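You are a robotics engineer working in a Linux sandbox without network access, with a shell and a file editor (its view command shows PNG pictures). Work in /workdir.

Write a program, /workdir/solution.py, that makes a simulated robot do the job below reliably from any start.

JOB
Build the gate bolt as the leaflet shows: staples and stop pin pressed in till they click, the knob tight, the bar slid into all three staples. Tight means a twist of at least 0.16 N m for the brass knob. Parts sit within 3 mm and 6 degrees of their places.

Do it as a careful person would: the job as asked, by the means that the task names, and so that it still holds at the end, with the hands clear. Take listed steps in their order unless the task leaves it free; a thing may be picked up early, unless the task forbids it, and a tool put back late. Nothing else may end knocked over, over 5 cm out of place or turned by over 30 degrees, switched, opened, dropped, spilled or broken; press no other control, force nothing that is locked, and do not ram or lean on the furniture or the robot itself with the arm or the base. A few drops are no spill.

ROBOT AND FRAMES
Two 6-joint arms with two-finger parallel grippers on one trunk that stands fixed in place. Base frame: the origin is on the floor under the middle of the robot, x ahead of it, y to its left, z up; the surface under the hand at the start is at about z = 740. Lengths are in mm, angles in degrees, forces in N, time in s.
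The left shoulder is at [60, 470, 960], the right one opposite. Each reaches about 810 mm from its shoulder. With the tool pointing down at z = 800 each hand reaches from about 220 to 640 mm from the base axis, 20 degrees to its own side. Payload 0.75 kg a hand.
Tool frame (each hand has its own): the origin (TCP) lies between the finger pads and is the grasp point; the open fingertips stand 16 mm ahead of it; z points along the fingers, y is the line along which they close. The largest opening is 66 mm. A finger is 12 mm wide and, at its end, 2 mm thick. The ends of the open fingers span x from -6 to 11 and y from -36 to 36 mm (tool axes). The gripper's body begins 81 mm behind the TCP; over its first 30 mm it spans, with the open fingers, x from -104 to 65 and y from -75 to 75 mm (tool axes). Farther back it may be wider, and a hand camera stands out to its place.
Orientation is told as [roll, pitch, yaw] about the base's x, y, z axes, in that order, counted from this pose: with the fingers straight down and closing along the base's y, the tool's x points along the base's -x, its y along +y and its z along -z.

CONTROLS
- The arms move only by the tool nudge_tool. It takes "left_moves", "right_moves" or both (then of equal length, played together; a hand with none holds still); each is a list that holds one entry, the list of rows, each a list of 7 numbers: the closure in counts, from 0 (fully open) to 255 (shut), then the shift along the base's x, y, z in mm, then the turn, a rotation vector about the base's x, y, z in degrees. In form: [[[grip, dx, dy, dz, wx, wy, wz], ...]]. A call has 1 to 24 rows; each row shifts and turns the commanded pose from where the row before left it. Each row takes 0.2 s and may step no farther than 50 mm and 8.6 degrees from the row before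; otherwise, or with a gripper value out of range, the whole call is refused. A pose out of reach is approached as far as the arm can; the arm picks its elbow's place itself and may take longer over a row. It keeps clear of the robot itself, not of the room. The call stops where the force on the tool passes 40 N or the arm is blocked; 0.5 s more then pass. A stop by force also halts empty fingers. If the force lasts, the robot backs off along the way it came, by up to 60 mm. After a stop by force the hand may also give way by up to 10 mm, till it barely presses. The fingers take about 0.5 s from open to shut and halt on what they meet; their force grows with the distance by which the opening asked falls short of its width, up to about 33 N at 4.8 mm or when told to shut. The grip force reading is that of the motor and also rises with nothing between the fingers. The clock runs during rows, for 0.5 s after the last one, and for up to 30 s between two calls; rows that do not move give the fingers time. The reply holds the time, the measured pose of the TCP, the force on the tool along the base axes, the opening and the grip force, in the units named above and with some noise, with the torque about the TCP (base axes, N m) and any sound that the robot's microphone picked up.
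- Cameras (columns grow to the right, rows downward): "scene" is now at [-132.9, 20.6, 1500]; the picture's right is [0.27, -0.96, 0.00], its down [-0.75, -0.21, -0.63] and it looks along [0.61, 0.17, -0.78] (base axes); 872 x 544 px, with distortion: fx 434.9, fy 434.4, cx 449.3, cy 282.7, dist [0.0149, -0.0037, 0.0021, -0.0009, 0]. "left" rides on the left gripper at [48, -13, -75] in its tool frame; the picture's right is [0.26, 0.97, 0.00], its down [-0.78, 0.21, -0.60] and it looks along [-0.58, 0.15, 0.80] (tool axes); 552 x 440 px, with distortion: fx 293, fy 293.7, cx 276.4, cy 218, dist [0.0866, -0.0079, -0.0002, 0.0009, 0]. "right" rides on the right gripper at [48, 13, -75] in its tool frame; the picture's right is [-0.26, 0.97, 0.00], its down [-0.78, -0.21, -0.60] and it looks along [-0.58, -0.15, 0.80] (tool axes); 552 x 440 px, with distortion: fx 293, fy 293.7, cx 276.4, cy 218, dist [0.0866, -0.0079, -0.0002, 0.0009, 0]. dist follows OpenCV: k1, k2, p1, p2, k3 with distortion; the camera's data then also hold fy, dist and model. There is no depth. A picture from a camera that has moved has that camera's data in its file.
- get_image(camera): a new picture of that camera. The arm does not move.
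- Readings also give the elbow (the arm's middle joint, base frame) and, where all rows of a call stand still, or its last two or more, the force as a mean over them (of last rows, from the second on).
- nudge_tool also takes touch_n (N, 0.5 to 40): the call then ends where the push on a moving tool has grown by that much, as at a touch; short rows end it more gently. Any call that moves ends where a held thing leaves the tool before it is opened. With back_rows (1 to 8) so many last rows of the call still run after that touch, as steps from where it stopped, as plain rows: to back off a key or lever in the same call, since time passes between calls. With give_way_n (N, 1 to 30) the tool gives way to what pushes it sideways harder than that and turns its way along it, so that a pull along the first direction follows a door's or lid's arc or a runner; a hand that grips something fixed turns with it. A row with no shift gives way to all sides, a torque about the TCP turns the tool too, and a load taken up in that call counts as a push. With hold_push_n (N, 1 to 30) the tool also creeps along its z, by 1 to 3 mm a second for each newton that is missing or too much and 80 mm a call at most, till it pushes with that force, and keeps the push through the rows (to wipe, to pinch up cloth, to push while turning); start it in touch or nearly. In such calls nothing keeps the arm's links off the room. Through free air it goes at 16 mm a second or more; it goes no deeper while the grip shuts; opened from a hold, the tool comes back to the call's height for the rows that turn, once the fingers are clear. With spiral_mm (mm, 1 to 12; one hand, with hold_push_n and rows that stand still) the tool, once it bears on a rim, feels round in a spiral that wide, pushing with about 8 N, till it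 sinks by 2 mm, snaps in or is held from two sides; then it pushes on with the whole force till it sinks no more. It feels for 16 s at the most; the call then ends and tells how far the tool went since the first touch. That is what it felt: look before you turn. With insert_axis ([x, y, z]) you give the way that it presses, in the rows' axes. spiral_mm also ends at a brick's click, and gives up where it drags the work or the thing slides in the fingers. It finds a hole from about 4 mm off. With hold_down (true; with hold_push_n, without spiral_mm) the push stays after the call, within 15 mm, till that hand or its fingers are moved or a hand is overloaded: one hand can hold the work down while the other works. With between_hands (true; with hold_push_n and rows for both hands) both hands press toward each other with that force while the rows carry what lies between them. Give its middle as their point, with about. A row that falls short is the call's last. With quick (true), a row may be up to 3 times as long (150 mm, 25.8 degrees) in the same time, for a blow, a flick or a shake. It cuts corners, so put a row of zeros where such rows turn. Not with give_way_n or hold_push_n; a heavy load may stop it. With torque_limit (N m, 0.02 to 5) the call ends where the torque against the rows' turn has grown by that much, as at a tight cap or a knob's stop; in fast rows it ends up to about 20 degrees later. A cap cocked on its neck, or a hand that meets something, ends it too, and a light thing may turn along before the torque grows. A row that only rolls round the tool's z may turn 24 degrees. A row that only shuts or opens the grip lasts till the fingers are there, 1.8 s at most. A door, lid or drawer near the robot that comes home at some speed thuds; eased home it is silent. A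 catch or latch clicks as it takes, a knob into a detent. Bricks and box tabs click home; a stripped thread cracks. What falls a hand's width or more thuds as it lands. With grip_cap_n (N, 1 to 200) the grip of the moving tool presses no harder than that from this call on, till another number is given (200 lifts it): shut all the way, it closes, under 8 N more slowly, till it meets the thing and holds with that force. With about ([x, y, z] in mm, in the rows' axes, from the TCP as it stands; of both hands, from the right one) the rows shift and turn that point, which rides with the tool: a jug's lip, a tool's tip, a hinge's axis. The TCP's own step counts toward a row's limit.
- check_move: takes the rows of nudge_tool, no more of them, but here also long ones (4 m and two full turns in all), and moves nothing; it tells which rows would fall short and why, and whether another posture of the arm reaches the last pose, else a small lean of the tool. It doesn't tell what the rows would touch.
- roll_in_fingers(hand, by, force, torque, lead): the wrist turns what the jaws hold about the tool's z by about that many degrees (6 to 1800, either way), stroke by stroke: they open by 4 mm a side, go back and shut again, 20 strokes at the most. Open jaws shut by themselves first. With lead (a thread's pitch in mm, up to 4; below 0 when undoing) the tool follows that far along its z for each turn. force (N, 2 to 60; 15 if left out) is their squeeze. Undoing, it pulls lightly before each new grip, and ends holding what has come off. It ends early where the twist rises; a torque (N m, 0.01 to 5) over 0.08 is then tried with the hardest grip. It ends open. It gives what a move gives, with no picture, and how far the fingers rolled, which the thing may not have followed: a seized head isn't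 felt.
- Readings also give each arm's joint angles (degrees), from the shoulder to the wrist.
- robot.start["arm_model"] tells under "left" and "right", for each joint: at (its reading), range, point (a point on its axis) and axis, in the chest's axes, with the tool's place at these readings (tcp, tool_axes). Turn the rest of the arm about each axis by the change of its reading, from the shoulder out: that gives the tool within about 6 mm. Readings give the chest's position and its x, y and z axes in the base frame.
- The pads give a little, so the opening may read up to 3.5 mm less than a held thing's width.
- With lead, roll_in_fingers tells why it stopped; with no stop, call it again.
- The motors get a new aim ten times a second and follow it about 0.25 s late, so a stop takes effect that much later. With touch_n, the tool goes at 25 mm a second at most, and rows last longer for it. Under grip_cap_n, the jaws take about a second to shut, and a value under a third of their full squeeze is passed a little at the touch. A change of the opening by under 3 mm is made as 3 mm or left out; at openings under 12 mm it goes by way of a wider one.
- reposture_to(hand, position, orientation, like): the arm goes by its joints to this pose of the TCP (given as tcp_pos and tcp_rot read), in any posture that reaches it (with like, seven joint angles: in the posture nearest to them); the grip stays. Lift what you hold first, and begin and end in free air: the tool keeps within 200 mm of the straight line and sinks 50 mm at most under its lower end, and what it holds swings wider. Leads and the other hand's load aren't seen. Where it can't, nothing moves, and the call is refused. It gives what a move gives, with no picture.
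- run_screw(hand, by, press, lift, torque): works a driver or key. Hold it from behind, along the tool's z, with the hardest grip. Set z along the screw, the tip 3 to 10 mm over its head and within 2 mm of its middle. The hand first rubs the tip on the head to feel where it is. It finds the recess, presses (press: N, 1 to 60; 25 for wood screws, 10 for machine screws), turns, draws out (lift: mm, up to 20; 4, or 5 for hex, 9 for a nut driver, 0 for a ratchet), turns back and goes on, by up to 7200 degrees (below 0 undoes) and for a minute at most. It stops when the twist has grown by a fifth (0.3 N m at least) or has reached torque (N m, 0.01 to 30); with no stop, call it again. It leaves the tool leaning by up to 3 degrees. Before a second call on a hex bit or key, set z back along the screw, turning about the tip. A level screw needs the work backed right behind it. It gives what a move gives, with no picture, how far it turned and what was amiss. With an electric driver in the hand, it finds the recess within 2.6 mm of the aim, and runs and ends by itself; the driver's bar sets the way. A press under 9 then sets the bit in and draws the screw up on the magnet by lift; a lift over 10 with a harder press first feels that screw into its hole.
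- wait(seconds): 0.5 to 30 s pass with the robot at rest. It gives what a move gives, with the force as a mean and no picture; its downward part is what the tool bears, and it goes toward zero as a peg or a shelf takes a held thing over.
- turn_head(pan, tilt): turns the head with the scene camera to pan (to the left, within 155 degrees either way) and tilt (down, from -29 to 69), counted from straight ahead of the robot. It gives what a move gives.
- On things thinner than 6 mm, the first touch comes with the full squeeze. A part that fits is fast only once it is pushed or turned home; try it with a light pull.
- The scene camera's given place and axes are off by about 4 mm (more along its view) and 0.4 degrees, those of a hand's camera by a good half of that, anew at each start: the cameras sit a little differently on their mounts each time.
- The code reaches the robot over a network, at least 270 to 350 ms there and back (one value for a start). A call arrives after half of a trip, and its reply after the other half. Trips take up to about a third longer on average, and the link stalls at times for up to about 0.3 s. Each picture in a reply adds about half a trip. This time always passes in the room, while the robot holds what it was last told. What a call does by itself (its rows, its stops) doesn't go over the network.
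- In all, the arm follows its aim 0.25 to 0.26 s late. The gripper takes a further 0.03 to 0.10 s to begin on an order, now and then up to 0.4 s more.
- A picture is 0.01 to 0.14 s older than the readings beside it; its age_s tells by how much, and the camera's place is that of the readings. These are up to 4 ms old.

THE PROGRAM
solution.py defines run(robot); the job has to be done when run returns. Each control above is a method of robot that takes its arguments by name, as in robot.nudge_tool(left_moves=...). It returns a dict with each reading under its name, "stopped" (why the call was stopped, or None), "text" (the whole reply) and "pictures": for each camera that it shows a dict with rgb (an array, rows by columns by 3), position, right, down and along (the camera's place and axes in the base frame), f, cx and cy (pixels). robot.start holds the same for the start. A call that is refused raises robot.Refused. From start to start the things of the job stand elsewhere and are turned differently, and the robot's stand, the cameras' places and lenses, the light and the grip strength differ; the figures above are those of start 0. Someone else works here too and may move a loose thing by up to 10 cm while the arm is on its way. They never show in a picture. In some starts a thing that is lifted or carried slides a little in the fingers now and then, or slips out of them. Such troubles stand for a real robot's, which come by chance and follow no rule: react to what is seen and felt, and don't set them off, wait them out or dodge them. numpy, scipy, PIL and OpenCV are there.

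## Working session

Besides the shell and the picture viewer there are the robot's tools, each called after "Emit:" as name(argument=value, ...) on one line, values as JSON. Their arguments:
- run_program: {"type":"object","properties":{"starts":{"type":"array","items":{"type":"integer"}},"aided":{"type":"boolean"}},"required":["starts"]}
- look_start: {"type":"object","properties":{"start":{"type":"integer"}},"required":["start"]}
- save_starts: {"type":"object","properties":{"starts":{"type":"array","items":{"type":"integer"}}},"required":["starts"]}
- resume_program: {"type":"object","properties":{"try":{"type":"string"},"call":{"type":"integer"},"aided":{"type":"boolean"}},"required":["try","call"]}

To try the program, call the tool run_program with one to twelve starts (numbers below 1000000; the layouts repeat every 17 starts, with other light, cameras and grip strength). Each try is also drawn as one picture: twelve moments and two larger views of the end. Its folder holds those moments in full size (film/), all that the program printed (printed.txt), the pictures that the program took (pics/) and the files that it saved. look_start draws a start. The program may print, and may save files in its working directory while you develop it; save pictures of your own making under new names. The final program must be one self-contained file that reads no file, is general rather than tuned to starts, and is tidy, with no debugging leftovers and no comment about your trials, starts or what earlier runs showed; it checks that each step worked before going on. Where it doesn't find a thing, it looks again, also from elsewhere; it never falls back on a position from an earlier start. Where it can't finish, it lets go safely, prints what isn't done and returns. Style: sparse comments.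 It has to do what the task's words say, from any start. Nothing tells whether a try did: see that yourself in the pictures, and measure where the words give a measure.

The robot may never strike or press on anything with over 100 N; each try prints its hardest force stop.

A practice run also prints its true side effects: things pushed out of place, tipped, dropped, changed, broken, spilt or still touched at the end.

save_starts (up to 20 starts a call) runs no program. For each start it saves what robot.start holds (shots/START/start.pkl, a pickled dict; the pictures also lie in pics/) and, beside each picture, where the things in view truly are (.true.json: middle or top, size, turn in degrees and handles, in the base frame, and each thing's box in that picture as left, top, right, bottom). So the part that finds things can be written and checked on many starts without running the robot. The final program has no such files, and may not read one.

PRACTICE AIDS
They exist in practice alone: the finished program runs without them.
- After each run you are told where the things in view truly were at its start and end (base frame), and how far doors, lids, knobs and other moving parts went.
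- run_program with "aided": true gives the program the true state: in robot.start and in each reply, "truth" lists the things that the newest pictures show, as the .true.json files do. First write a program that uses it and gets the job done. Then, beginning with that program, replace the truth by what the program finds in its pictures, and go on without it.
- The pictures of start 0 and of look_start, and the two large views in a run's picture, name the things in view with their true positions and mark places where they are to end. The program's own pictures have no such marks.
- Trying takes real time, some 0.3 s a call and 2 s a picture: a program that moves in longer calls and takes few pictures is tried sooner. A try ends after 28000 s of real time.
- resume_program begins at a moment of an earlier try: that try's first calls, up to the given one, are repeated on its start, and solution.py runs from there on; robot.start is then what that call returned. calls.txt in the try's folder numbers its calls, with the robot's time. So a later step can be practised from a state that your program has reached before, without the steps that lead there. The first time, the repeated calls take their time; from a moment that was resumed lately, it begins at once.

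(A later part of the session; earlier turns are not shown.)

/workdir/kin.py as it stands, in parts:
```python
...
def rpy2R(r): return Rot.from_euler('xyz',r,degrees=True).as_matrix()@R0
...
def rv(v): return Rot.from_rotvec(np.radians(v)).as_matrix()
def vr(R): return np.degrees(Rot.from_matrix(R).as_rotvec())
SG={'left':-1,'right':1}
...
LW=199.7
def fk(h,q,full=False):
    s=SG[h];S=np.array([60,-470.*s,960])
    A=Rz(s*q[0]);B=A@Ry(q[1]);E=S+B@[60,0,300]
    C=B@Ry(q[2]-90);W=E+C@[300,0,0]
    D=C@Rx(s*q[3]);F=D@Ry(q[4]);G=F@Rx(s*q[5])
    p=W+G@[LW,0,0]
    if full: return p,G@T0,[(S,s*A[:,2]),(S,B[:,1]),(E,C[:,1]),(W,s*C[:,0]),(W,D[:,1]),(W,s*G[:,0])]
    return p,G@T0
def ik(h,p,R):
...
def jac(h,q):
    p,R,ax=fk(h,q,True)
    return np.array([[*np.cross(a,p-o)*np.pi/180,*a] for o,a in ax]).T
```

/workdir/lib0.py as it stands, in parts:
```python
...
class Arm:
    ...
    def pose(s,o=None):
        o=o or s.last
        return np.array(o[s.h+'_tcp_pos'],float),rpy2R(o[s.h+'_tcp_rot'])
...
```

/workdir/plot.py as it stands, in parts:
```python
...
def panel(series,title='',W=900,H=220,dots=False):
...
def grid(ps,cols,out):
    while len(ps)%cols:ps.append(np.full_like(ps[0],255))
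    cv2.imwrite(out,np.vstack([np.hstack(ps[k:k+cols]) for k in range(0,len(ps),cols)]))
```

View /workdir/v/a.png

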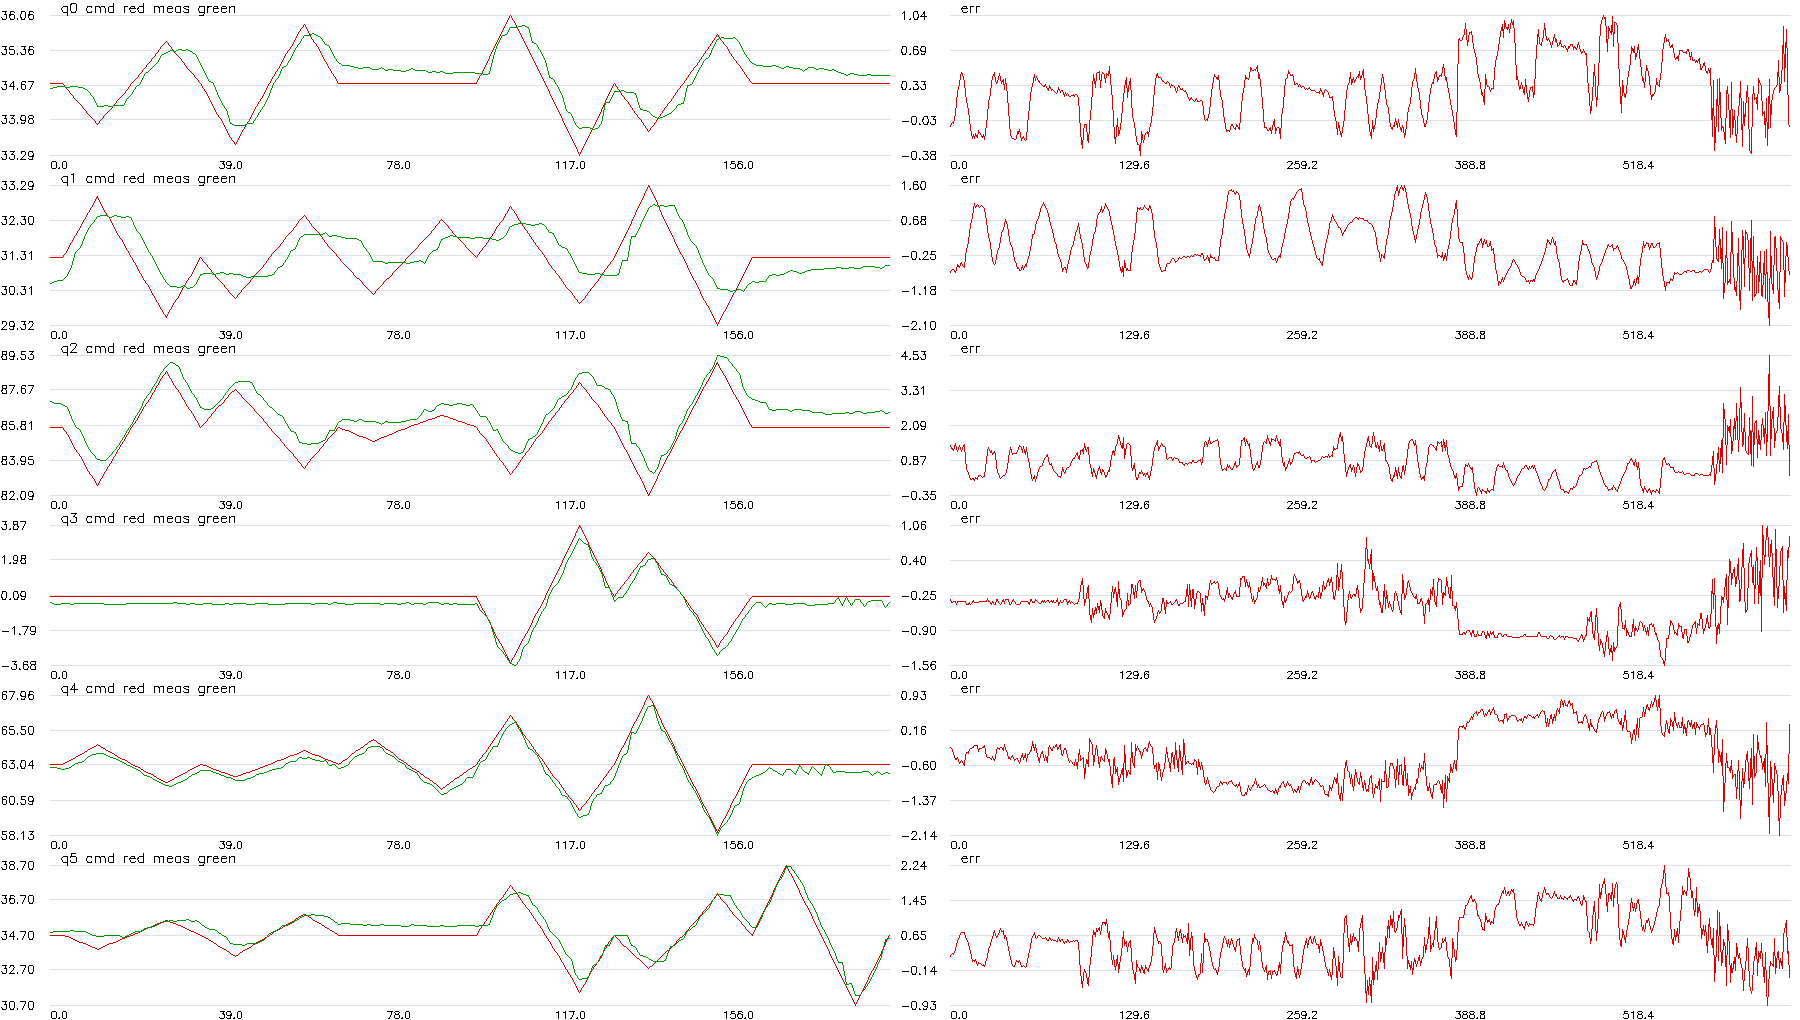

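```bash
cd /workdir; python3 - <<'E'
import pickle,numpy as np
from kin import *
from plot import *
from scipy.optimize import least_squares
log=pickle.load(open('runs/005_start3/log.pkl','rb'))
np.set_printoptions(precision=3,suppress=True,linewidth=150)
ps=[]
for h in ('left','right'):
    L=[l for l in log if l[0]==h][::2]
    qm=np.array([ik(h,np.array(l[4][h+'_tcp_pos']),rpy2R(l[4][h+'_tcp_rot'])) for l in L])
    Js=[jac(h,q) for q in qm]
    tau=np.array([J[:3].T@l[4][h+'_wrist_force']*180/np.pi/1000+J[3:].T@l[4][h+'_moment'] for J,l in zip(Js,L)])
    def E(x):
        return np.array([ik(h,l[2]+x[:3],l[3]@rv(x[3:6])) for l in L])-qm
    def res(x):
        return (E(x)-tau*x[6:12]).ravel()
    r=least_squares(res,np.zeros(12),loss='soft_l1',f_scale=.2)
    print(h,r.x,'kp',180/np.pi/r.x[6:],'rms',res(r.x).reshape(-1,6).std(0),res(r.x).reshape(-1,6).mean(0))
    e=E(r.x)
    if h=='left':
      for j in range(6):
        ps.append(panel([(tau[:,j],e[:,j])],'err vs tau %d'%j,H=170,W=500,dots=True))
        ps.append(panel([e[:,j],tau[:,j]*r.x[6+j]],'err',H=170,W=500))
grid(ps,4,'v/a.png')
for l in log[:5]:print(l[4]['left_wrist_force'],l[4]['left_moment'],l[4]['left_tcp_pos'])
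print(log[2][4]['text'])
E
```

```text
left [-0.92  -0.066  2.186 -0.106 -0.693  0.055 -0.115 -0.508 -0.175  0.219  0.047 -2.995] kp [-498.141 -112.765 -326.767  261.428 1212.582  -19.132] rms [0.234 0.701 0.385 0.287 0.297 0.314] [ 0.061 -0.443 -0.204 -0.066 -0.066  0.007]
right [ 0.691 -0.395 10.646 -1.041 -0.8    0.14  -0.132 -0.572 -0.189  0.197  0.051 -3.132] kp [-434.322 -100.085 -302.523  290.53  1133.021  -18.293] rms [0.285 0.737 0.313 0.357 0.24  0.438] [-0.071 -0.726 -0.304 -0.034 -0.155  0.037]
[-7.3, 6.5, 0.7] [-0.02, 0.13, -0.1] [446.1, 204.9, 849.5]
[-8.2, 6.3, 0.5] [0.03, 0.14, -0.06] [446.6, 204.5, 849.5]
[-7.9, 6.8, 1.3] [0.02, 0.07, -0.08] [446.6, 204.4, 849.3]
[-8.2, 7.2, 1.6] [0.01, 0.01, -0.08] [447.1, 204.0, 849.6]
[-8.5, 5.7, 0.9] [0.04, 0.03, 0.0] [447.6, 203.7, 849.2]
t: 5.7
left_tcp_pos: [446.6, 204.4, 849.3]
left_tcp_rot: [0.5, 0.1, 0.1]
left_wrist_force: [-7.9, 6.8, 1.3]
left_mean force: [-7.59, 5.76, 1.3]
left_moment: [0.02, 0.07, -0.08]
left_opening: 66.1
left_grasp_force: 0.1
left_joint angles: [34.6, 30.6, 0.0, 86.8, -0.3, 62.9, 34.8]
left_elbow: [228.0, 354.0, 1187.9]
right_tcp_pos: [349.3, -35.6, 987.0]
right_tcp_rot: [-1.2, 0.8, 0.6]
right_wrist_force: [-1.5, -2.2, -1.9]
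right_mean force: [-1.8, -2.85, -0.82]
right_moment: [0.09, 0.02, 0.0]
right_opening: 66.1
right_grasp_force: 0.1
right_joint angles: [56.3, 36.9, 0.0, 48.8, 0.0, 95.8, 55.7]
right_elbow: [185.9, -279.8, 1163.9]
left joints allow a turn about the tool's z of: [210.0, -140.0]
chest position: [0.0, -0.0, 959.8]
chest axes: [[1.0, 0.0, 0.0], [0.0, 1.0, 0.0], [0.0, 0.0, 1.0]]
head pan, tilt: [10.0, 53.5]
```

View /workdir/v/a.png

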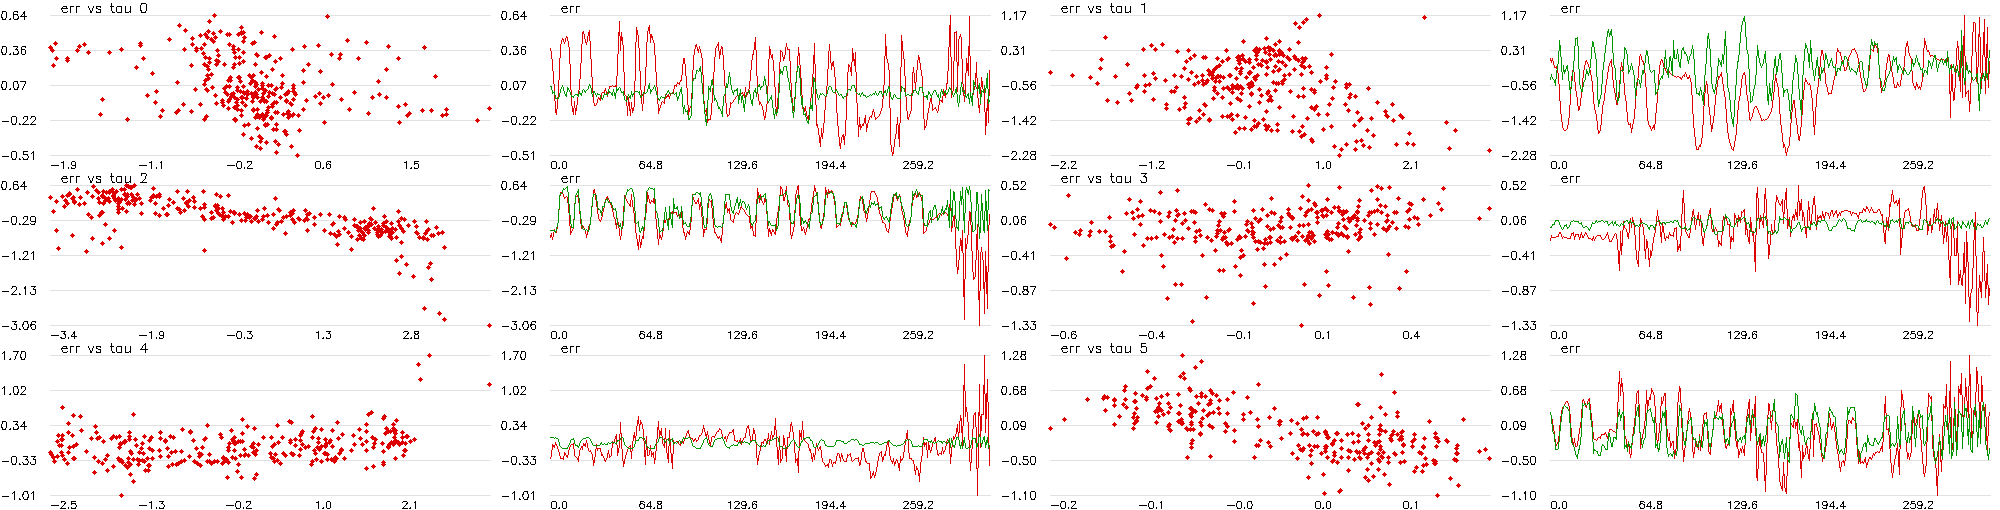

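```bash
cd /workdir
python3 - <<'E'
import pickle,cv2,numpy as np
ims=[]
for s in range(1,17):
    d=pickle.load(open(f'shots/{s}/start.pkl','rb'))
    p=d['pictures']['left' if s%2 else 'right']
    i=p['rgb'][:,:,::-1]
    print(s,i.shape,p['f'],p['fy'],p['cx'],p['cy'],p['dist'],np.percentile(i.reshape(-1,3),[1,50,99],axis=0).astype(int).tolist())
    ims.append(i[:300,40:500])
cv2.imwrite('v/a.png',np.vstack([np.hstack(ims[k:k+4]) for k in range(0,16,4)]))
E
```

```text
1 (440, 552, 3) 293.0 293.7 276.4 218.0 [ 0.0866 -0.0079 -0.0002  0.0009  0.    ] [[40, 41, 42], [110, 146, 155], [208, 214, 217]]
2 (440, 552, 3) 293.0 293.7 276.4 218.0 [ 0.0866 -0.0079 -0.0002  0.0009  0.    ] [[44, 46, 53], [108, 131, 151], [195, 210, 240]]
3 (440, 552, 3) 293.0 293.7 276.4 218.0 [ 0.0866 -0.0079 -0.0002  0.0009  0.    ] [[51, 52, 52], [116, 145, 156], [221, 241, 248]]
4 (440, 552, 3) 293.0 293.7 276.4 218.0 [ 0.0866 -0.0079 -0.0002  0.0009  0.    ] [[50, 52, 53], [122, 149, 157], [220, 235, 245]]
5 (440, 552, 3) 293.0 293.7 276.4 218.0 [ 0.0866 -0.0079 -0.0002  0.0009  0.    ] [[45, 47, 48], [122, 166, 180], [222, 233, 233]]
6 (440, 552, 3) 293.0 293.7 276.4 218.0 [ 0.0866 -0.0079 -0.0002  0.0009  0.    ] [[43, 46, 48], [103, 133, 149], [212, 227, 237]]
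7 (440, 552, 3) 293.0 293.7 276.4 218.0 [ 0.0866 -0.0079 -0.0002  0.0009  0.    ] [[53, 53, 52], [134, 156, 162], [248, 254, 255]]
8 (440, 552, 3) 293.0 293.7 276.4 218.0 [ 0.0866 -0.0079 -0.0002  0.0009  0.    ] [[46, 45, 45], [114, 140, 148], [217, 222, 223]]
9 (440, 552, 3) 293.0 293.7 276.4 218.0 [ 0.0866 -0.0079 -0.0002  0.0009  0.    ] [[57, 57, 55], [136, 157, 157], [255, 255, 255]]
10 (440, 552, 3) 293.0 293.7 276.4 218.0 [ 0.0866 -0.0079 -0.0002  0.0009  0.    ] [[31, 31, 31], [78, 94, 96], [158, 161, 163]]
11 (440, 552, 3) 293.0 293.7 276.4 218.0 [ 0.0866 -0.0079 -0.0002  0.0009  0.    ] [[42, 42, 41], [108, 138, 143], [231, 241, 239]]
12 (440, 552, 3) 293.0 293.7 276.4 218.0 [ 0.0866 -0.0079 -0.0002  0.0009  0.    ] [[42, 43, 45], [104, 124, 133], [197, 203, 213]]
13 (440, 552, 3) 293.0 293.7 276.4 218.0 [ 0.0866 -0.0079 -0.0002  0.0009  0.    ] [[43, 43, 45], [109, 144, 158], [205, 220, 231]]
14 (440, 552, 3) 293.0 293.7 276.4 218.0 [ 0.0866 -0.0079 -0.0002  0.0009  0.    ] [[52, 51, 50], [125, 141, 147], [187, 199, 189]]
15 (440, 552, 3) 293.0 293.7 276.4 218.0 [ 0.0866 -0.0079 -0.0002  0.0009  0.    ] [[49, 49, 49], [147, 168, 166], [235, 237, 237]]
16 (440, 552, 3) 293.0 293.7 276.4 218.0 [ 0.0866 -0.0079 -0.0002  0.0009  0.    ] [[46, 47, 45], [132, 146, 137], [204, 208, 205]]
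```

View /workdir/v/a.png

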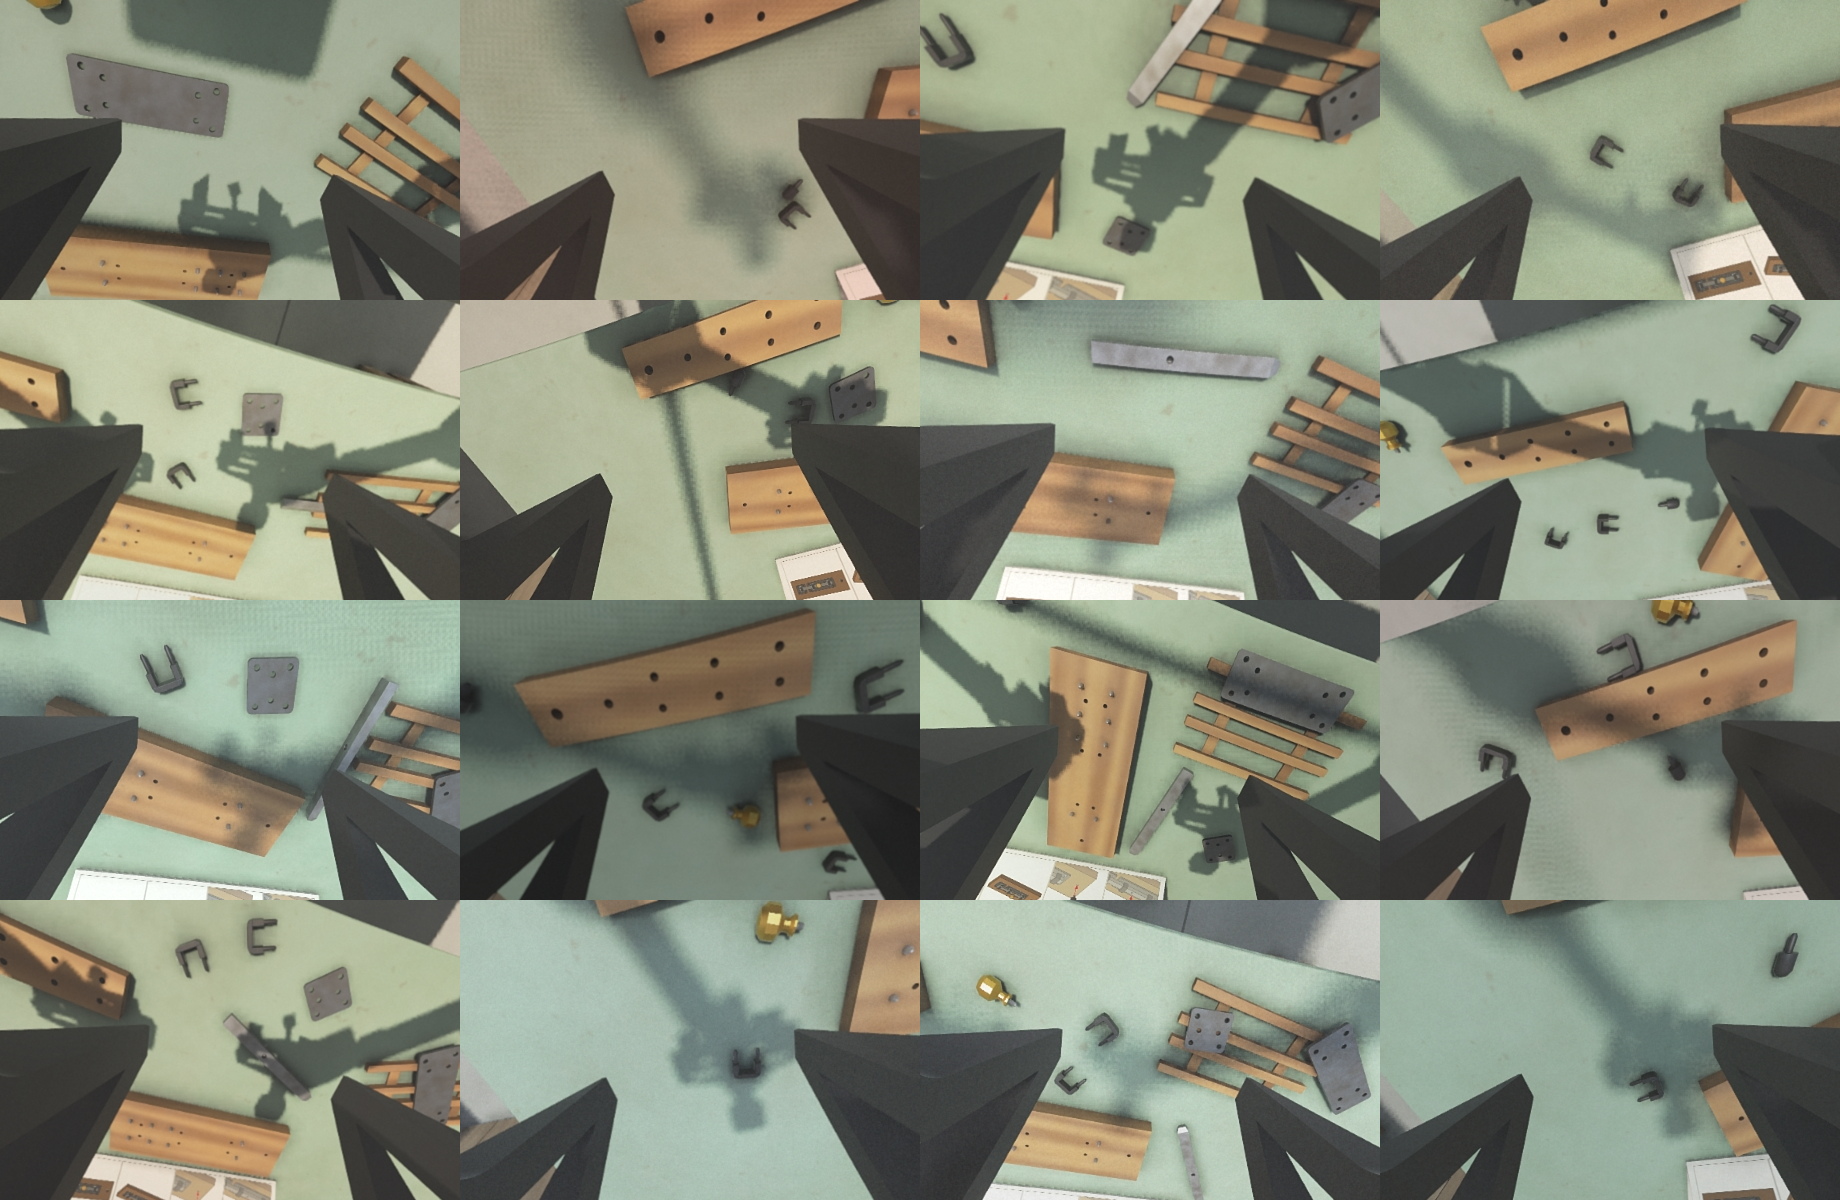

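```bash
cd /workdir; cat > arm1.py <<'E'
import numpy as np,pickle
from kin import *
DB=np.array([.33,.9,.5,.15,.15,.35])
CAM={'left':np.array([48,-13,-75.]),'right':np.array([48,13,-75.])}
def near(q,q0):
    q=q.copy()
    q[5]+=360*np.round((q0[5]-q[5])/360);return q
class Arm:
    def __init__(s,robot,h):
        s.r=robot;s.h=h;s.g=0;s.q=None;s.read(robot.start);s.qc=s.q.copy();s.n=0
    def read(s,o):
        s.o=o;s.p=np.array(o[s.h+'_tcp_pos'],float);s.R=rpy2R(o[s.h+'_tcp_rot'])
        q=np.delete(np.array(o[s.h+'_joint angles'],float),2)
        for _ in range(2):
            p,R=fk(s.h,q);J=jac(s.h,q);J[3:]*=3
            q=q+np.linalg.solve(J.T@J+np.eye(6)*.05,J.T@np.r_[s.p-p,3*vr(s.R@R.T)])
        s.q=q
    def db(s):
        d=DB.copy();return d
    def play(s,qs,contact=False,still=0,**k):
        P=[fk(s.h,q) for q in [s.qc]+list(qs)]
        rows=[[float(s.g),*map(float,b[0]-a[0]),*map(float,vr(b[1]@a[1].T))] for a,b in zip(P,P[1:])]+[[float(s.g)]+[0.]*6]*still
        for i in range(0,len(rows),24):
            o=s.r.nudge_tool(**{s.h+'_moves':[rows[i:i+24]]},**k);s.n+=1
            if o['stopped']:break
        s.read(o)
        s.qc=qs[-1].copy() if len(qs) else s.qc
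        if o['stopped']:s.qc=s.q.copy()
        elif not contact:s.qc=s.q+np.clip(s.qc-s.q,-s.db(),s.db())
        return o
    def follow(s,path,**k):
        e=s.qc-s.q;prev=s.q;out=[]
        for q in path:
            d=q-prev;w=np.clip(np.abs(d)/.06,0,1)**2
            e=e+w*(np.sign(d)*s.db()-e);out.append(q+e);prev=q
        return s.play(out,**k)
    def path(s,p,R,step,astep,joint):
        qt=ik(s.h,p,R)
        if qt is None:raise ValueError('reach')
        if joint:
            T=np.linspace(0,1,41);P=[fk(s.h,s.q+(qt-s.q)*t) for t in T]
            n=max(max(np.linalg.norm(b[0]-a[0])/step,np.linalg.norm(vr(b[1]@a[1].T))/astep) for a,b in zip(P,P[1:]))*40
            n=int(np.ceil(n))
            return [s.q+(qt-s.q)*t for t in np.arange(1,n+1)/n]
        w=vr(R@s.R.T);n=int(max(1,np.ceil(np.linalg.norm(p-s.p)/step),np.ceil(np.linalg.norm(w)/astep)))
        return [near(ik(s.h,s.p+(p-s.p)*t,rv(w*t)@s.R),s.q) for t in np.arange(1,n+1)/n]
    def go(s,p,R=None,step=30,astep=6,joint=False,**k):
        return s.follow(s.path(np.array(p,float),s.R if R is None else R,step,astep,joint),**k)
    def err(s,p,R): return np.linalg.norm(p-s.p),np.linalg.norm(vr(R@s.R.T))
    def settle(s,p,R,tol=.5,n=5,**k):
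        hist=[]
        for i in range(n):
            s.go(p,R,**k);e=s.err(p,R);hist.append(e)
            if e[0]<tol and e[1]<.5:break
        return hist
def lookpose(h,target,dist,R,up=0.):
    c=CAM[h];d=-c/np.linalg.norm(c)+np.array([up,0,0]);d/=np.linalg.norm(d)
    return np.array(target)-R@(c+d*dist)
def ok(h,p,R,rmax=590):
    q=ik(h,p,R)
    if q is None:return False
    W=p-LW*R[:,2]-[60,-470*SG[h],960]
    return np.linalg.norm(W)<rmax and abs(q[3])<165 and 20<q[4]<120 and abs(q[5])<168 and q[2]<165
E
cat > solution.py <<'E'
import sys,os
sys.path.insert(0,'/workdir')
from arm1 import *
def run(robot):
    log=[]
    A={h:Arm(robot,h) for h in SG}
    for h in A: A[h].go([250,-480*SG[h],1050],rpy2R([0,0,0]),joint=True)
    log.append(('scene',robot.get_image(camera='scene')['pictures']['scene'],None))
    B=[t for t in robot.start['truth'] if t['name']=='oak show board'][0]
    rng=np.random.default_rng(1)
    for h in A:
        a=A[h];k=0
        while k<(36 if h=='left' else 14):
            R=rpy2R([rng.uniform(-25,25),rng.uniform(-45,30),rng.uniform(-100,100)])
            u=np.array([np.cos(np.radians(B['yaw'])),np.sin(np.radians(B['yaw'])),0])
            t=np.array(B['centre'])+[0,0,10]+u*rng.uniform(-90,90)
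            p=lookpose(h,t,rng.uniform(150,300),R,up=rng.uniform(0,.6))
            if not ok(h,p,R) or p[2]<850 or p[0]>620 or (p+R@CAM[h])[2]<880 or (p+R@[-104,0,-90])[2]<850 or (p+R@[-104,0,-90])[0]>680:continue
            qt=ik(h,p,R)
            if min(fk(h,a.q+(qt-a.q)*t)[0][2] for t in np.linspace(0,1,10))<835:continue
            k+=1
            a.go(p,R,joint=True);e0=a.err(p,R)
            print(h,np.round(e0,1),np.round(a.settle(p,R),1).tolist())
            log.append((h,robot.get_image(camera=h)['pictures'][h],a.o))
        a.go([250,-480*SG[h],1050],rpy2R([0,0,0]),joint=True)
    pickle.dump(log,open('log.pkl','wb'))
E
```

```text
(no output)
```

Emit:
run_program(starts=[11,4], aided=true)

```text
start 11: the program ran to its end; ended at 453 s after 352 calls; force stops 0; side effects: none; picture: runs/006_start11/film.png
truly, at the start (base frame, mm): oak show board middle [499.0, 173.0, 758.0], turned -174.0 degrees; back plate middle [313.0, 386.0, 756.0], turned 90.0 degrees; keeper plate middle [575.0, 420.0, 742.0], turned 122.0 degrees; slide bar middle [544.0, 295.0, 746.0], turned -11.0 degrees; guide staple middle [296.0, -182.0, 747.0], turned -157.0 degrees; guide staple middle [316.0, 46.0, 747.0], turned 113.0 degrees; guide staple middle [551.0, 35.0, 747.0], turned 47.0 degrees; brass knob middle [428.0, -216.0, 753.0], turned -139.0 degrees; stop pin middle [303.0, -93.0, 748.0], turned -118.0 degrees; staple rack middle [370.0, -180.0, 752.0], turned -90.0 degrees; plate rest middle [370.0, 390.0, 747.0], turned -92.0 degrees
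truly, at the end (base frame, mm): oak show board middle [499.0, 173.0, 758.0], turned -174.0 degrees; back plate middle [313.0, 386.0, 756.0], turned 90.0 degrees; keeper plate middle [575.0, 420.0, 742.0], turned 122.0 degrees; slide bar middle [544.0, 295.0, 746.0], turned -11.0 degrees; guide staple middle [296.0, -182.0, 747.0], turned -157.0 degrees; guide staple middle [316.0, 46.0, 747.0], turned 113.0 degrees; guide staple middle [551.0, 35.0, 747.0], turned 47.0 degrees; brass knob middle [428.0, -216.0, 753.0], turned -139.0 degrees; stop pin middle [303.0, -93.0, 748.0], turned -118.0 degrees; plate rest middle [370.0, 390.0, 747.0], turned -92.0 degrees
[2.4, 0.5], [0.6, 0.2], [1.2, 0.1]]
left [1.6 3.1] [[8.3, 1.0], [1.1, 0.2], [1.0, 0.2], [1.6, 0.4], [1.7, 0.3]]
left [3.5 0.5] [[2.9, 0.3], [1.2, 0.3], [1.8, 0.2], [0.9, 0.1], [1.1, 0.3]]
left [8.8 1.1] [[5.1, 0.7], [1.7, 0.0], [1.8, 0.5], [2.0, 0.3], [0.6, 0.2]]
left [3.2 1.6] [[2.1, 0.4], [2.5, 0.4], [0.9, 0.2], [1.1, 0.4], [0.8, 0.2]]
left [3.1 0.4] [[3.6, 0.4], [1.0, 0.4], [0.4, 0.1]]
left [9.7 3.1] [[5.9, 0.5], [1.4, 0.4], [1.2, 0.3], [1.1, 0.3], [1.0, 0.3]]
left [6.6 1.1] [[3.8, 0.6], [1.4, 0.3], [4.3, 0.6], [1.6, 0.3], [3.5, 0.2]]
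left [6.2 2.1] [[6.1, 0.1], [0.3, 0.2]]
left [6.  1.5] [[2.1, 0.3], [0.6, 0.3], [1.0, 0.4], [3.0, 0.5], [0.8, 0.1]]
left [2.2 1.2] [[2.6, 0.7], [0.6, 0.3], [1.2, 0.4], [1.0, 0.4], [1.3, 0.4]]
left [5.3 0.5] [[2.9, 0.4], [1.1, 0.5], [1.4, 0.1], [3.2, 0.4], [1.4, 0.1]]
left [4.  0.5] [[1.4, 0.6], [4.4, 0.7], [2.5, 0.4], [1.4, 0.4], [1.0, 0.1]]
left [4.6 0.7] [[2.2, 0.3], [3.7, 0.6], [2.7, 0.3], [3.4, 0.5], [1.1, 0.2]]
left [5.7 1. ] [[2.0, 0.3], [1.0, 0.3], [2.4, 0.6], [1.5, 0.1], [2.4, 0.6]]
left [7.7 1.3] [[6.5, 1.5], [2.1, 0.5], [1.8, 0.6], [1.5, 0.3], [1.6, 0.3]]
left [6.6 1.1] [[4.6, 0.8], [0.8, 0.4], [1.3, 0.3], [0.6, 0.4], [1.1, 0.1]]
left [3.9 0.4] [[3.3, 0.4], [1.4, 0.6], [2.9, 0.4], [1.1, 0.4], [0.9, 0.3]]
left [4.4 1.3] [[9.7, 1.2], [0.8, 0.4], [1.6, 0.4], [0.6, 0.2], [0.9, 0.2]]
left [6.1 2.8] [[2.1, 0.5], [1.2, 0.3], [1.0, 0.3], [1.2, 0.3], [1.1, 0.2]]
right [19.5  1.6] [[5.1, 0.4], [4.5, 0.4], [0.5, 0.4], [2.1, 0.5], [1.4, 0.3]]
right [3.8 0.9] [[4.2, 0.3], [6.3, 1.0], [2.8, 0.4], [1.3, 0.4], [0.6, 0.1]]
right [4.5 1. ] [[2.5, 0.3], [2.2, 0.5], [1.9, 0.3], [1.1, 0.1], [0.4, 0.1]]
right [2.6 0.6] [[3.4, 0.4], [3.5, 0.5], [3.1, 0.4], [1.0, 0.3], [2.3, 0.5]]
right [6.  2.3] [[6.7, 0.4], [2.8, 0.2], [4.2, 0.4], [1.7, 0.1], [1.7, 0.4]]
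right [4.2 1.6] [[6.8, 1.1], [0.6, 0.4], [1.0, 0.1], [1.6, 0.2], [1.4, 0.3]]
right [4.5 1. ] [[3.5, 0.6], [1.0, 0.3], [2.0, 0.2], [3.0, 0.7], [1.1, 0.3]]
right [2.9 1.9] [[3.3, 0.4], [2.5, 0.4], [0.6, 0.2], [1.2, 0.2], [3.1, 0.1]]
right [8.3 1.6] [[4.8, 0.5], [3.9, 0.4], [0.6, 0.3], [1.4, 0.5], [1.2, 0.3]]
right [2.2 0.7] [[6.6, 0.6], [1.5, 0.5], [0.9, 0.2], [1.8, 0.3], [1.3, 0.2]]
right [6.3 1.4] [[2.6, 0.2], [2.3, 0.3], [1.2, 0.5], [2.5, 0.3], [1.7, 0.5]]
right [3.9 1.5] [[4.9, 0.4], [2.3, 0.5], [1.8, 0.3], [1.3, 0.4], [0.3, 0.4]]
right [7.6 1.1] [[6.8, 0.7], [1.9, 0.4], [1.6, 0.2], [0.5, 0.1], [1.3, 0.3]]
right [5.2 1.1] [[3.9, 0.5], [3.0, 0.3], [2.9, 0.5], [3.8, 0.8], [1.2, 0.3]]

start 4: the program ran to its end; ended at 458 s after 344 calls; force stops 0; side effects: none; picture: runs/006_start4/film.png
truly, at the start (base frame, mm): oak show board middle [515.0, 62.0, 758.0], turned -95.0 degrees; back plate middle [339.0, 459.0, 756.0], turned -156.0 degrees; keeper plate middle [289.0, 119.0, 742.0], turned 73.0 degrees; slide bar middle [501.0, 345.0, 746.0], turned -80.0 degrees; guide staple middle [536.0, -141.0, 747.0], turned 137.0 degrees; guide staple middle [362.0, 112.0, 747.0], turned -90.0 degrees; guide staple middle [447.0, -230.0, 747.0], turned 41.0 degrees; brass knob middle [269.0, -255.0, 753.0], turned -89.0 degrees; stop pin middle [271.0, 17.0, 748.0], turned 2.0 degrees; staple rack middle [320.0, -180.0, 752.0], turned -90.0 degrees; plate rest middle [345.0, 370.0, 747.0], turned -90.0 degrees
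truly, at the end (base frame, mm): oak show board middle [515.0, 62.0, 758.0], turned -95.0 degrees; back plate middle [339.0, 459.0, 756.0], turned -156.0 degrees; keeper plate middle [289.0, 119.0, 742.0], turned 73.0 degrees; slide bar middle [501.0, 345.0, 746.0], turned -80.0 degrees; guide staple middle [536.0, -141.0, 747.0], turned 137.0 degrees; guide staple middle [362.0, 112.0, 747.0], turned -90.0 degrees; guide staple middle [447.0, -230.0, 747.0], turned 41.0 degrees; brass knob middle [269.0, -255.0, 753.0], turned -89.0 degrees; stop pin middle [271.0, 17.0, 748.0], turned 2.0 degrees; plate rest middle [345.0, 370.0, 747.0], turned -90.0 degrees; staple rack middle [320.0, -180.0, 752.0], turned -90.0 degrees
], [2.3, 0.6], [1.3, 0.3]]
left [4.2 0.4] [[4.6, 0.6], [5.5, 0.7], [3.5, 0.4], [0.8, 0.3], [0.8, 0.1]]
left [3.2 0.5] [[1.0, 0.4], [2.6, 0.7], [3.4, 0.7], [1.7, 0.4], [1.3, 0.3]]
left [5.  0.6] [[3.3, 0.3], [1.1, 0.5], [1.0, 0.2], [1.4, 0.4], [2.1, 0.4]]
left [1.4 2.7] [[11.6, 1.0], [0.6, 0.1], [1.5, 0.2], [0.5, 0.3]]
left [1.8 2. ] [[2.4, 1.0], [2.9, 0.4], [0.3, 0.3]]
left [2.9 1.2] [[1.1, 0.5], [2.0, 0.2], [2.2, 0.4], [3.7, 0.3], [1.4, 0.3]]
left [1.7 2.2] [[5.7, 0.2], [1.3, 0.4], [1.1, 0.4], [2.4, 0.5], [1.5, 0.5]]
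left [2.6 1.9] [[3.5, 0.9], [1.2, 0.3], [1.1, 0.5], [1.3, 0.3], [1.0, 0.3]]
left [8.3 2.9] [[4.4, 0.7], [1.9, 0.4], [2.5, 0.2], [1.6, 0.2], [1.2, 0.1]]
left [2.8 3.3] [[6.8, 0.9], [1.7, 0.4], [1.4, 0.6], [2.2, 0.4], [1.0, 0.2]]
left [6.4 2.2] [[4.6, 0.1], [3.3, 0.5], [2.6, 0.5], [2.8, 0.3], [0.4, 0.3]]
left [5.8 1.2] [[4.4, 0.8], [0.7, 0.2], [1.1, 0.1], [0.9, 0.4], [0.3, 0.1]]
left [7.6 1. ] [[3.8, 0.6], [4.7, 0.5], [2.3, 0.4], [3.7, 0.6], [2.4, 0.3]]
left [4.8 2. ] [[9.9, 1.0], [1.2, 0.1], [0.9, 0.4], [0.6, 0.6], [0.8, 0.2]]
left [4.1 3.1] [[15.8, 1.2], [2.2, 0.2], [2.7, 0.6], [1.8, 0.2], [1.3, 0.5]]
left [5.3 1.1] [[3.3, 0.6], [2.9, 0.6], [0.7, 0.2], [2.2, 0.3], [0.7, 0.3]]
left [4.4 3.3] [[10.6, 0.9], [1.9, 0.1], [2.0, 0.5], [1.9, 0.4], [0.8, 0.2]]
left [1.2 3.4] [[5.3, 0.1], [1.3, 0.2], [1.7, 0.3], [1.1, 0.1], [0.9, 0.3]]
left [3.7 3.2] [[11.7, 1.2], [1.3, 0.3], [1.3, 0.4], [0.7, 0.5], [1.6, 0.5]]
right [14.9  0.9] [[2.4, 0.1], [3.8, 0.3], [1.3, 0.3], [1.6, 0.1], [0.8, 0.4]]
right [6.1 2.1] [[5.5, 0.9], [3.4, 0.8], [0.7, 0.2], [2.1, 0.6], [2.2, 0.6]]
right [2.6 1.9] [[3.6, 0.4], [1.6, 0.2], [0.5, 0.3], [0.3, 0.3]]
right [2.8 1.6] [[1.2, 0.6], [2.2, 0.3], [2.3, 0.3], [1.9, 0.3], [3.9, 0.7]]
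right [4.  1.4] [[3.1, 0.7], [0.8, 0.4], [1.0, 0.1], [1.9, 0.4], [1.2, 0.3]]
right [3.8 1. ] [[1.4, 0.6], [1.4, 0.3], [2.5, 0.4], [2.0, 0.4], [1.8, 0.3]]
right [2.6 1.4] [[2.0, 0.3], [2.0, 0.4], [1.9, 0.3], [0.7, 0.4], [1.7, 0.6]]
right [3.3 1.1] [[3.8, 0.4], [3.4, 0.9], [1.4, 0.3], [1.5, 0.4], [1.4, 0.3]]
right [2.7 3. ] [[11.6, 1.2], [0.8, 0.2], [1.3, 0.2], [0.9, 0.1], [1.7, 0.3]]
right [5.  2.1] [[6.6, 0.4], [2.7, 0.5], [1.1, 0.2], [1.0, 0.2], [1.9, 0.2]]
right [4.7 1.3] [[7.7, 0.8], [2.3, 0.2], [1.5, 0.3], [1.0, 0.1], [0.8, 0.2]]
right [6.1 1. ] [[1.1, 0.4], [0.7, 0.7], [1.9, 0.2], [1.1, 0.4], [1.2, 0.3]]
right [4.1 3.2] [[12.2, 1.5], [1.1, 0.4], [1.3, 0.4], [1.9, 0.4], [1.5, 0.2]]
right [17.7  2.5] [[11.3, 0.7], [0.9, 0.3], [1.1, 0.2], [0.4, 0.2]]
```

```bash
cd /workdir
cat > vis0.py <<'E'
import numpy as np,cv2,json
from kin import *
class Cam:
    def __init__(s,p):
        s.rgb=p['rgb'];s.c=np.array(p['position'],float);R=np.array([p['right'],p['down'],p['along']],float).T
        u,_,v=np.linalg.svd(R);s.R=u@v
        s.K=np.array([[p['f'],0,p['cx']],[0,p.get('fy',p['f']),p['cy']],[0,0,1]]);s.d=np.array(p.get('dist',[0]*5),float)
    def pc(s,X):
        x=X[...,0]/X[...,2];y=X[...,1]/X[...,2];r=np.minimum(x*x+y*y,3);k1,k2,p1,p2,k3=s.d;f=1+r*(k1+r*(k2+r*k3))
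        return np.stack([(x*f+2*p1*x*y+p2*(r+2*x*x))*s.K[0,0]+s.K[0,2],(y*f+p1*(r+2*y*y)+2*p2*x*y)*s.K[1,1]+s.K[1,2]],-1)
    def proj(s,X): return s.pc((np.array(X,float)-s.c)@s.R)
    def ray(s,uv):
        n=cv2.undistortPoints(np.array(uv,float).reshape(-1,1,2),s.K,s.d)[:,0]
        return np.c_[n,np.ones(len(n))]@s.R.T
    def hit(s,uv,z):
        r=s.ray(uv);return s.c+r*((z-s.c[2])/r[:,2])[:,None]
def load(f):
    p=json.load(open(f[:-4]+'.json'));p['rgb']=cv2.imread(f)[:,:,::-1].copy();return p
def ortho(cam,o,ux,uy,w,h,res):
    g=np.mgrid[0:int(h/res),0:int(w/res)]
    X=np.array(o)+(g[1]*res-w/2)[...,None]*np.array(ux)+(h/2-g[0]*res)[...,None]*np.array(uy)
    uv=cam.proj(X).astype(np.float32);return cv2.remap(cam.rgb,uv[...,0],uv[...,1],cv2.INTER_CUBIC)
E
python3 - <<'E'
import pickle
from vis0 import *
log=pickle.load(open('runs/006_start11/log.pkl','rb'))
a=np.radians(-174);ux=np.array([np.cos(a),np.sin(a),0]);uy=np.cross([0,0,1],ux)
ims=[]
for k in [0,1,2,3,4,5,6,7,8,9,10,11,40,41,42]:
    i=ortho(Cam(log[k][1]),[499,173,768],ux,uy,340,160,.6)[:,:,::-1].copy()
    cv2.rectangle(i,(int(20/.6),int(22/.6)),(int(320/.6),int(138/.6)),(255,0,0));ims.append(i)
cv2.imwrite('v/a.png',np.vstack([np.hstack(ims[k:k+3]) for k in range(0,15,3)]))
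E
```

```text
(no output)
```

View /workdir/v/a.png

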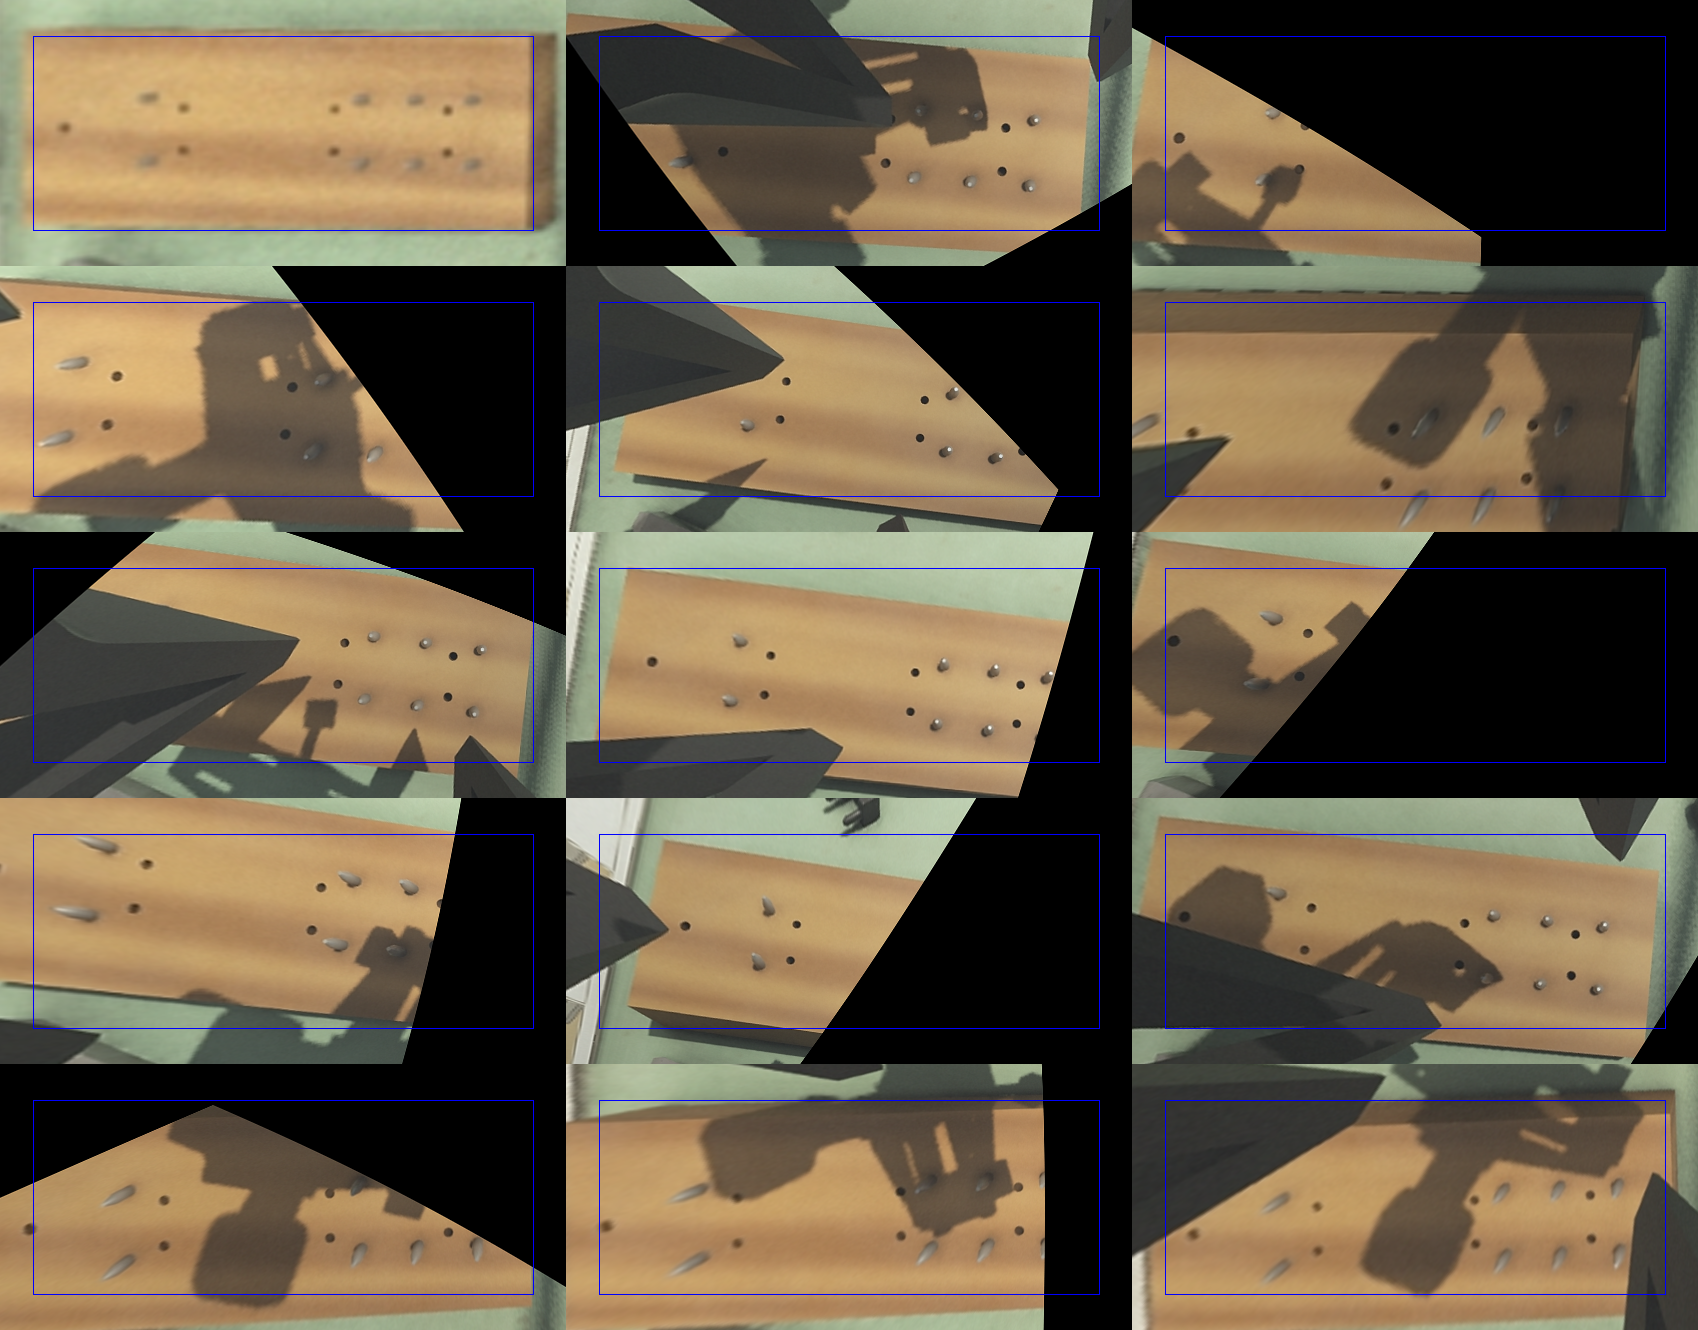

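```bash
cd /workdir; python3 - <<'E'
import pickle,cv2,numpy as np
from vis0 import *
ims=[]
P=[]
for s,c in [(2,'right'),(6,'right'),(9,'left'),(10,'right'),(12,'right'),(13,'left')]:
    P.append(pickle.load(open(f'shots/{s}/start.pkl','rb'))['pictures'][c])
P+= [load('runs/004_start3/pics/077_left.png'),load('runs/004_start3/pics/095_left.png')]
for p in P:
    I=cv2.GaussianBlur(p['rgb'].astype(np.float32),(0,0),1)
    fing=np.median(np.r_[I[200:260,5:40].reshape(-1,3),I[330:400,500:545].reshape(-1,3)],0)
    l=np.log(I);A=l[...,0]-l[...,1];B=l[...,2]-l[...,1]
    A-=np.log(fing[0]/fing[1]);B-=np.log(fing[2]/fing[1])
    H=np.histogram2d(B[:300].ravel(),A[:300].ravel(),bins=[180,180],range=[[-.6,.3],[-.3,.6]])[0]
    H2=np.histogram2d(l[:300,:,1].ravel(),(A+B)[:300].ravel(),bins=[180,180],range=[[3.3,5.6],[-.6,.3]])[0]
    h=lambda H:cv2.resize(cv2.applyColorMap((np.log1p(H)*30).clip(0,255).astype(np.uint8),cv2.COLORMAP_JET),(200,200))
    a=h(H);cv2.line(a,(66,0),(66,200),(255,)*3);cv2.line(a,(0,133),(200,133),(255,)*3)
    b=h(H2);cv2.line(b,(133,0),(133,200),(255,)*3)
    g=np.repeat((128+(A+B)*350).clip(0,255).astype(np.uint8)[...,None],3,2)
    r=lambda i:cv2.resize(i[:400],(276,200),interpolation=cv2.INTER_AREA)
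    ims.append(np.hstack([r(p['rgb'][:,:,::-1]),r(g),a,b]));print(fing)
cv2.imwrite('v/a.png',np.vstack([np.hstack(ims[k:k+2]) for k in range(0,8,2)]))
E
```

```text
[65.47554 58.10316 55.15406]
[55.643425 52.63958  48.820633]
[118.506775 115.73354  103.86156 ]
[40.730576 41.977642 41.375862]
[58.46926 57.40297 57.24044]
[158.91315 149.66931 135.15271]
[78.86311  71.01349  59.981552]
[156.79248 143.35182 118.29074]
```

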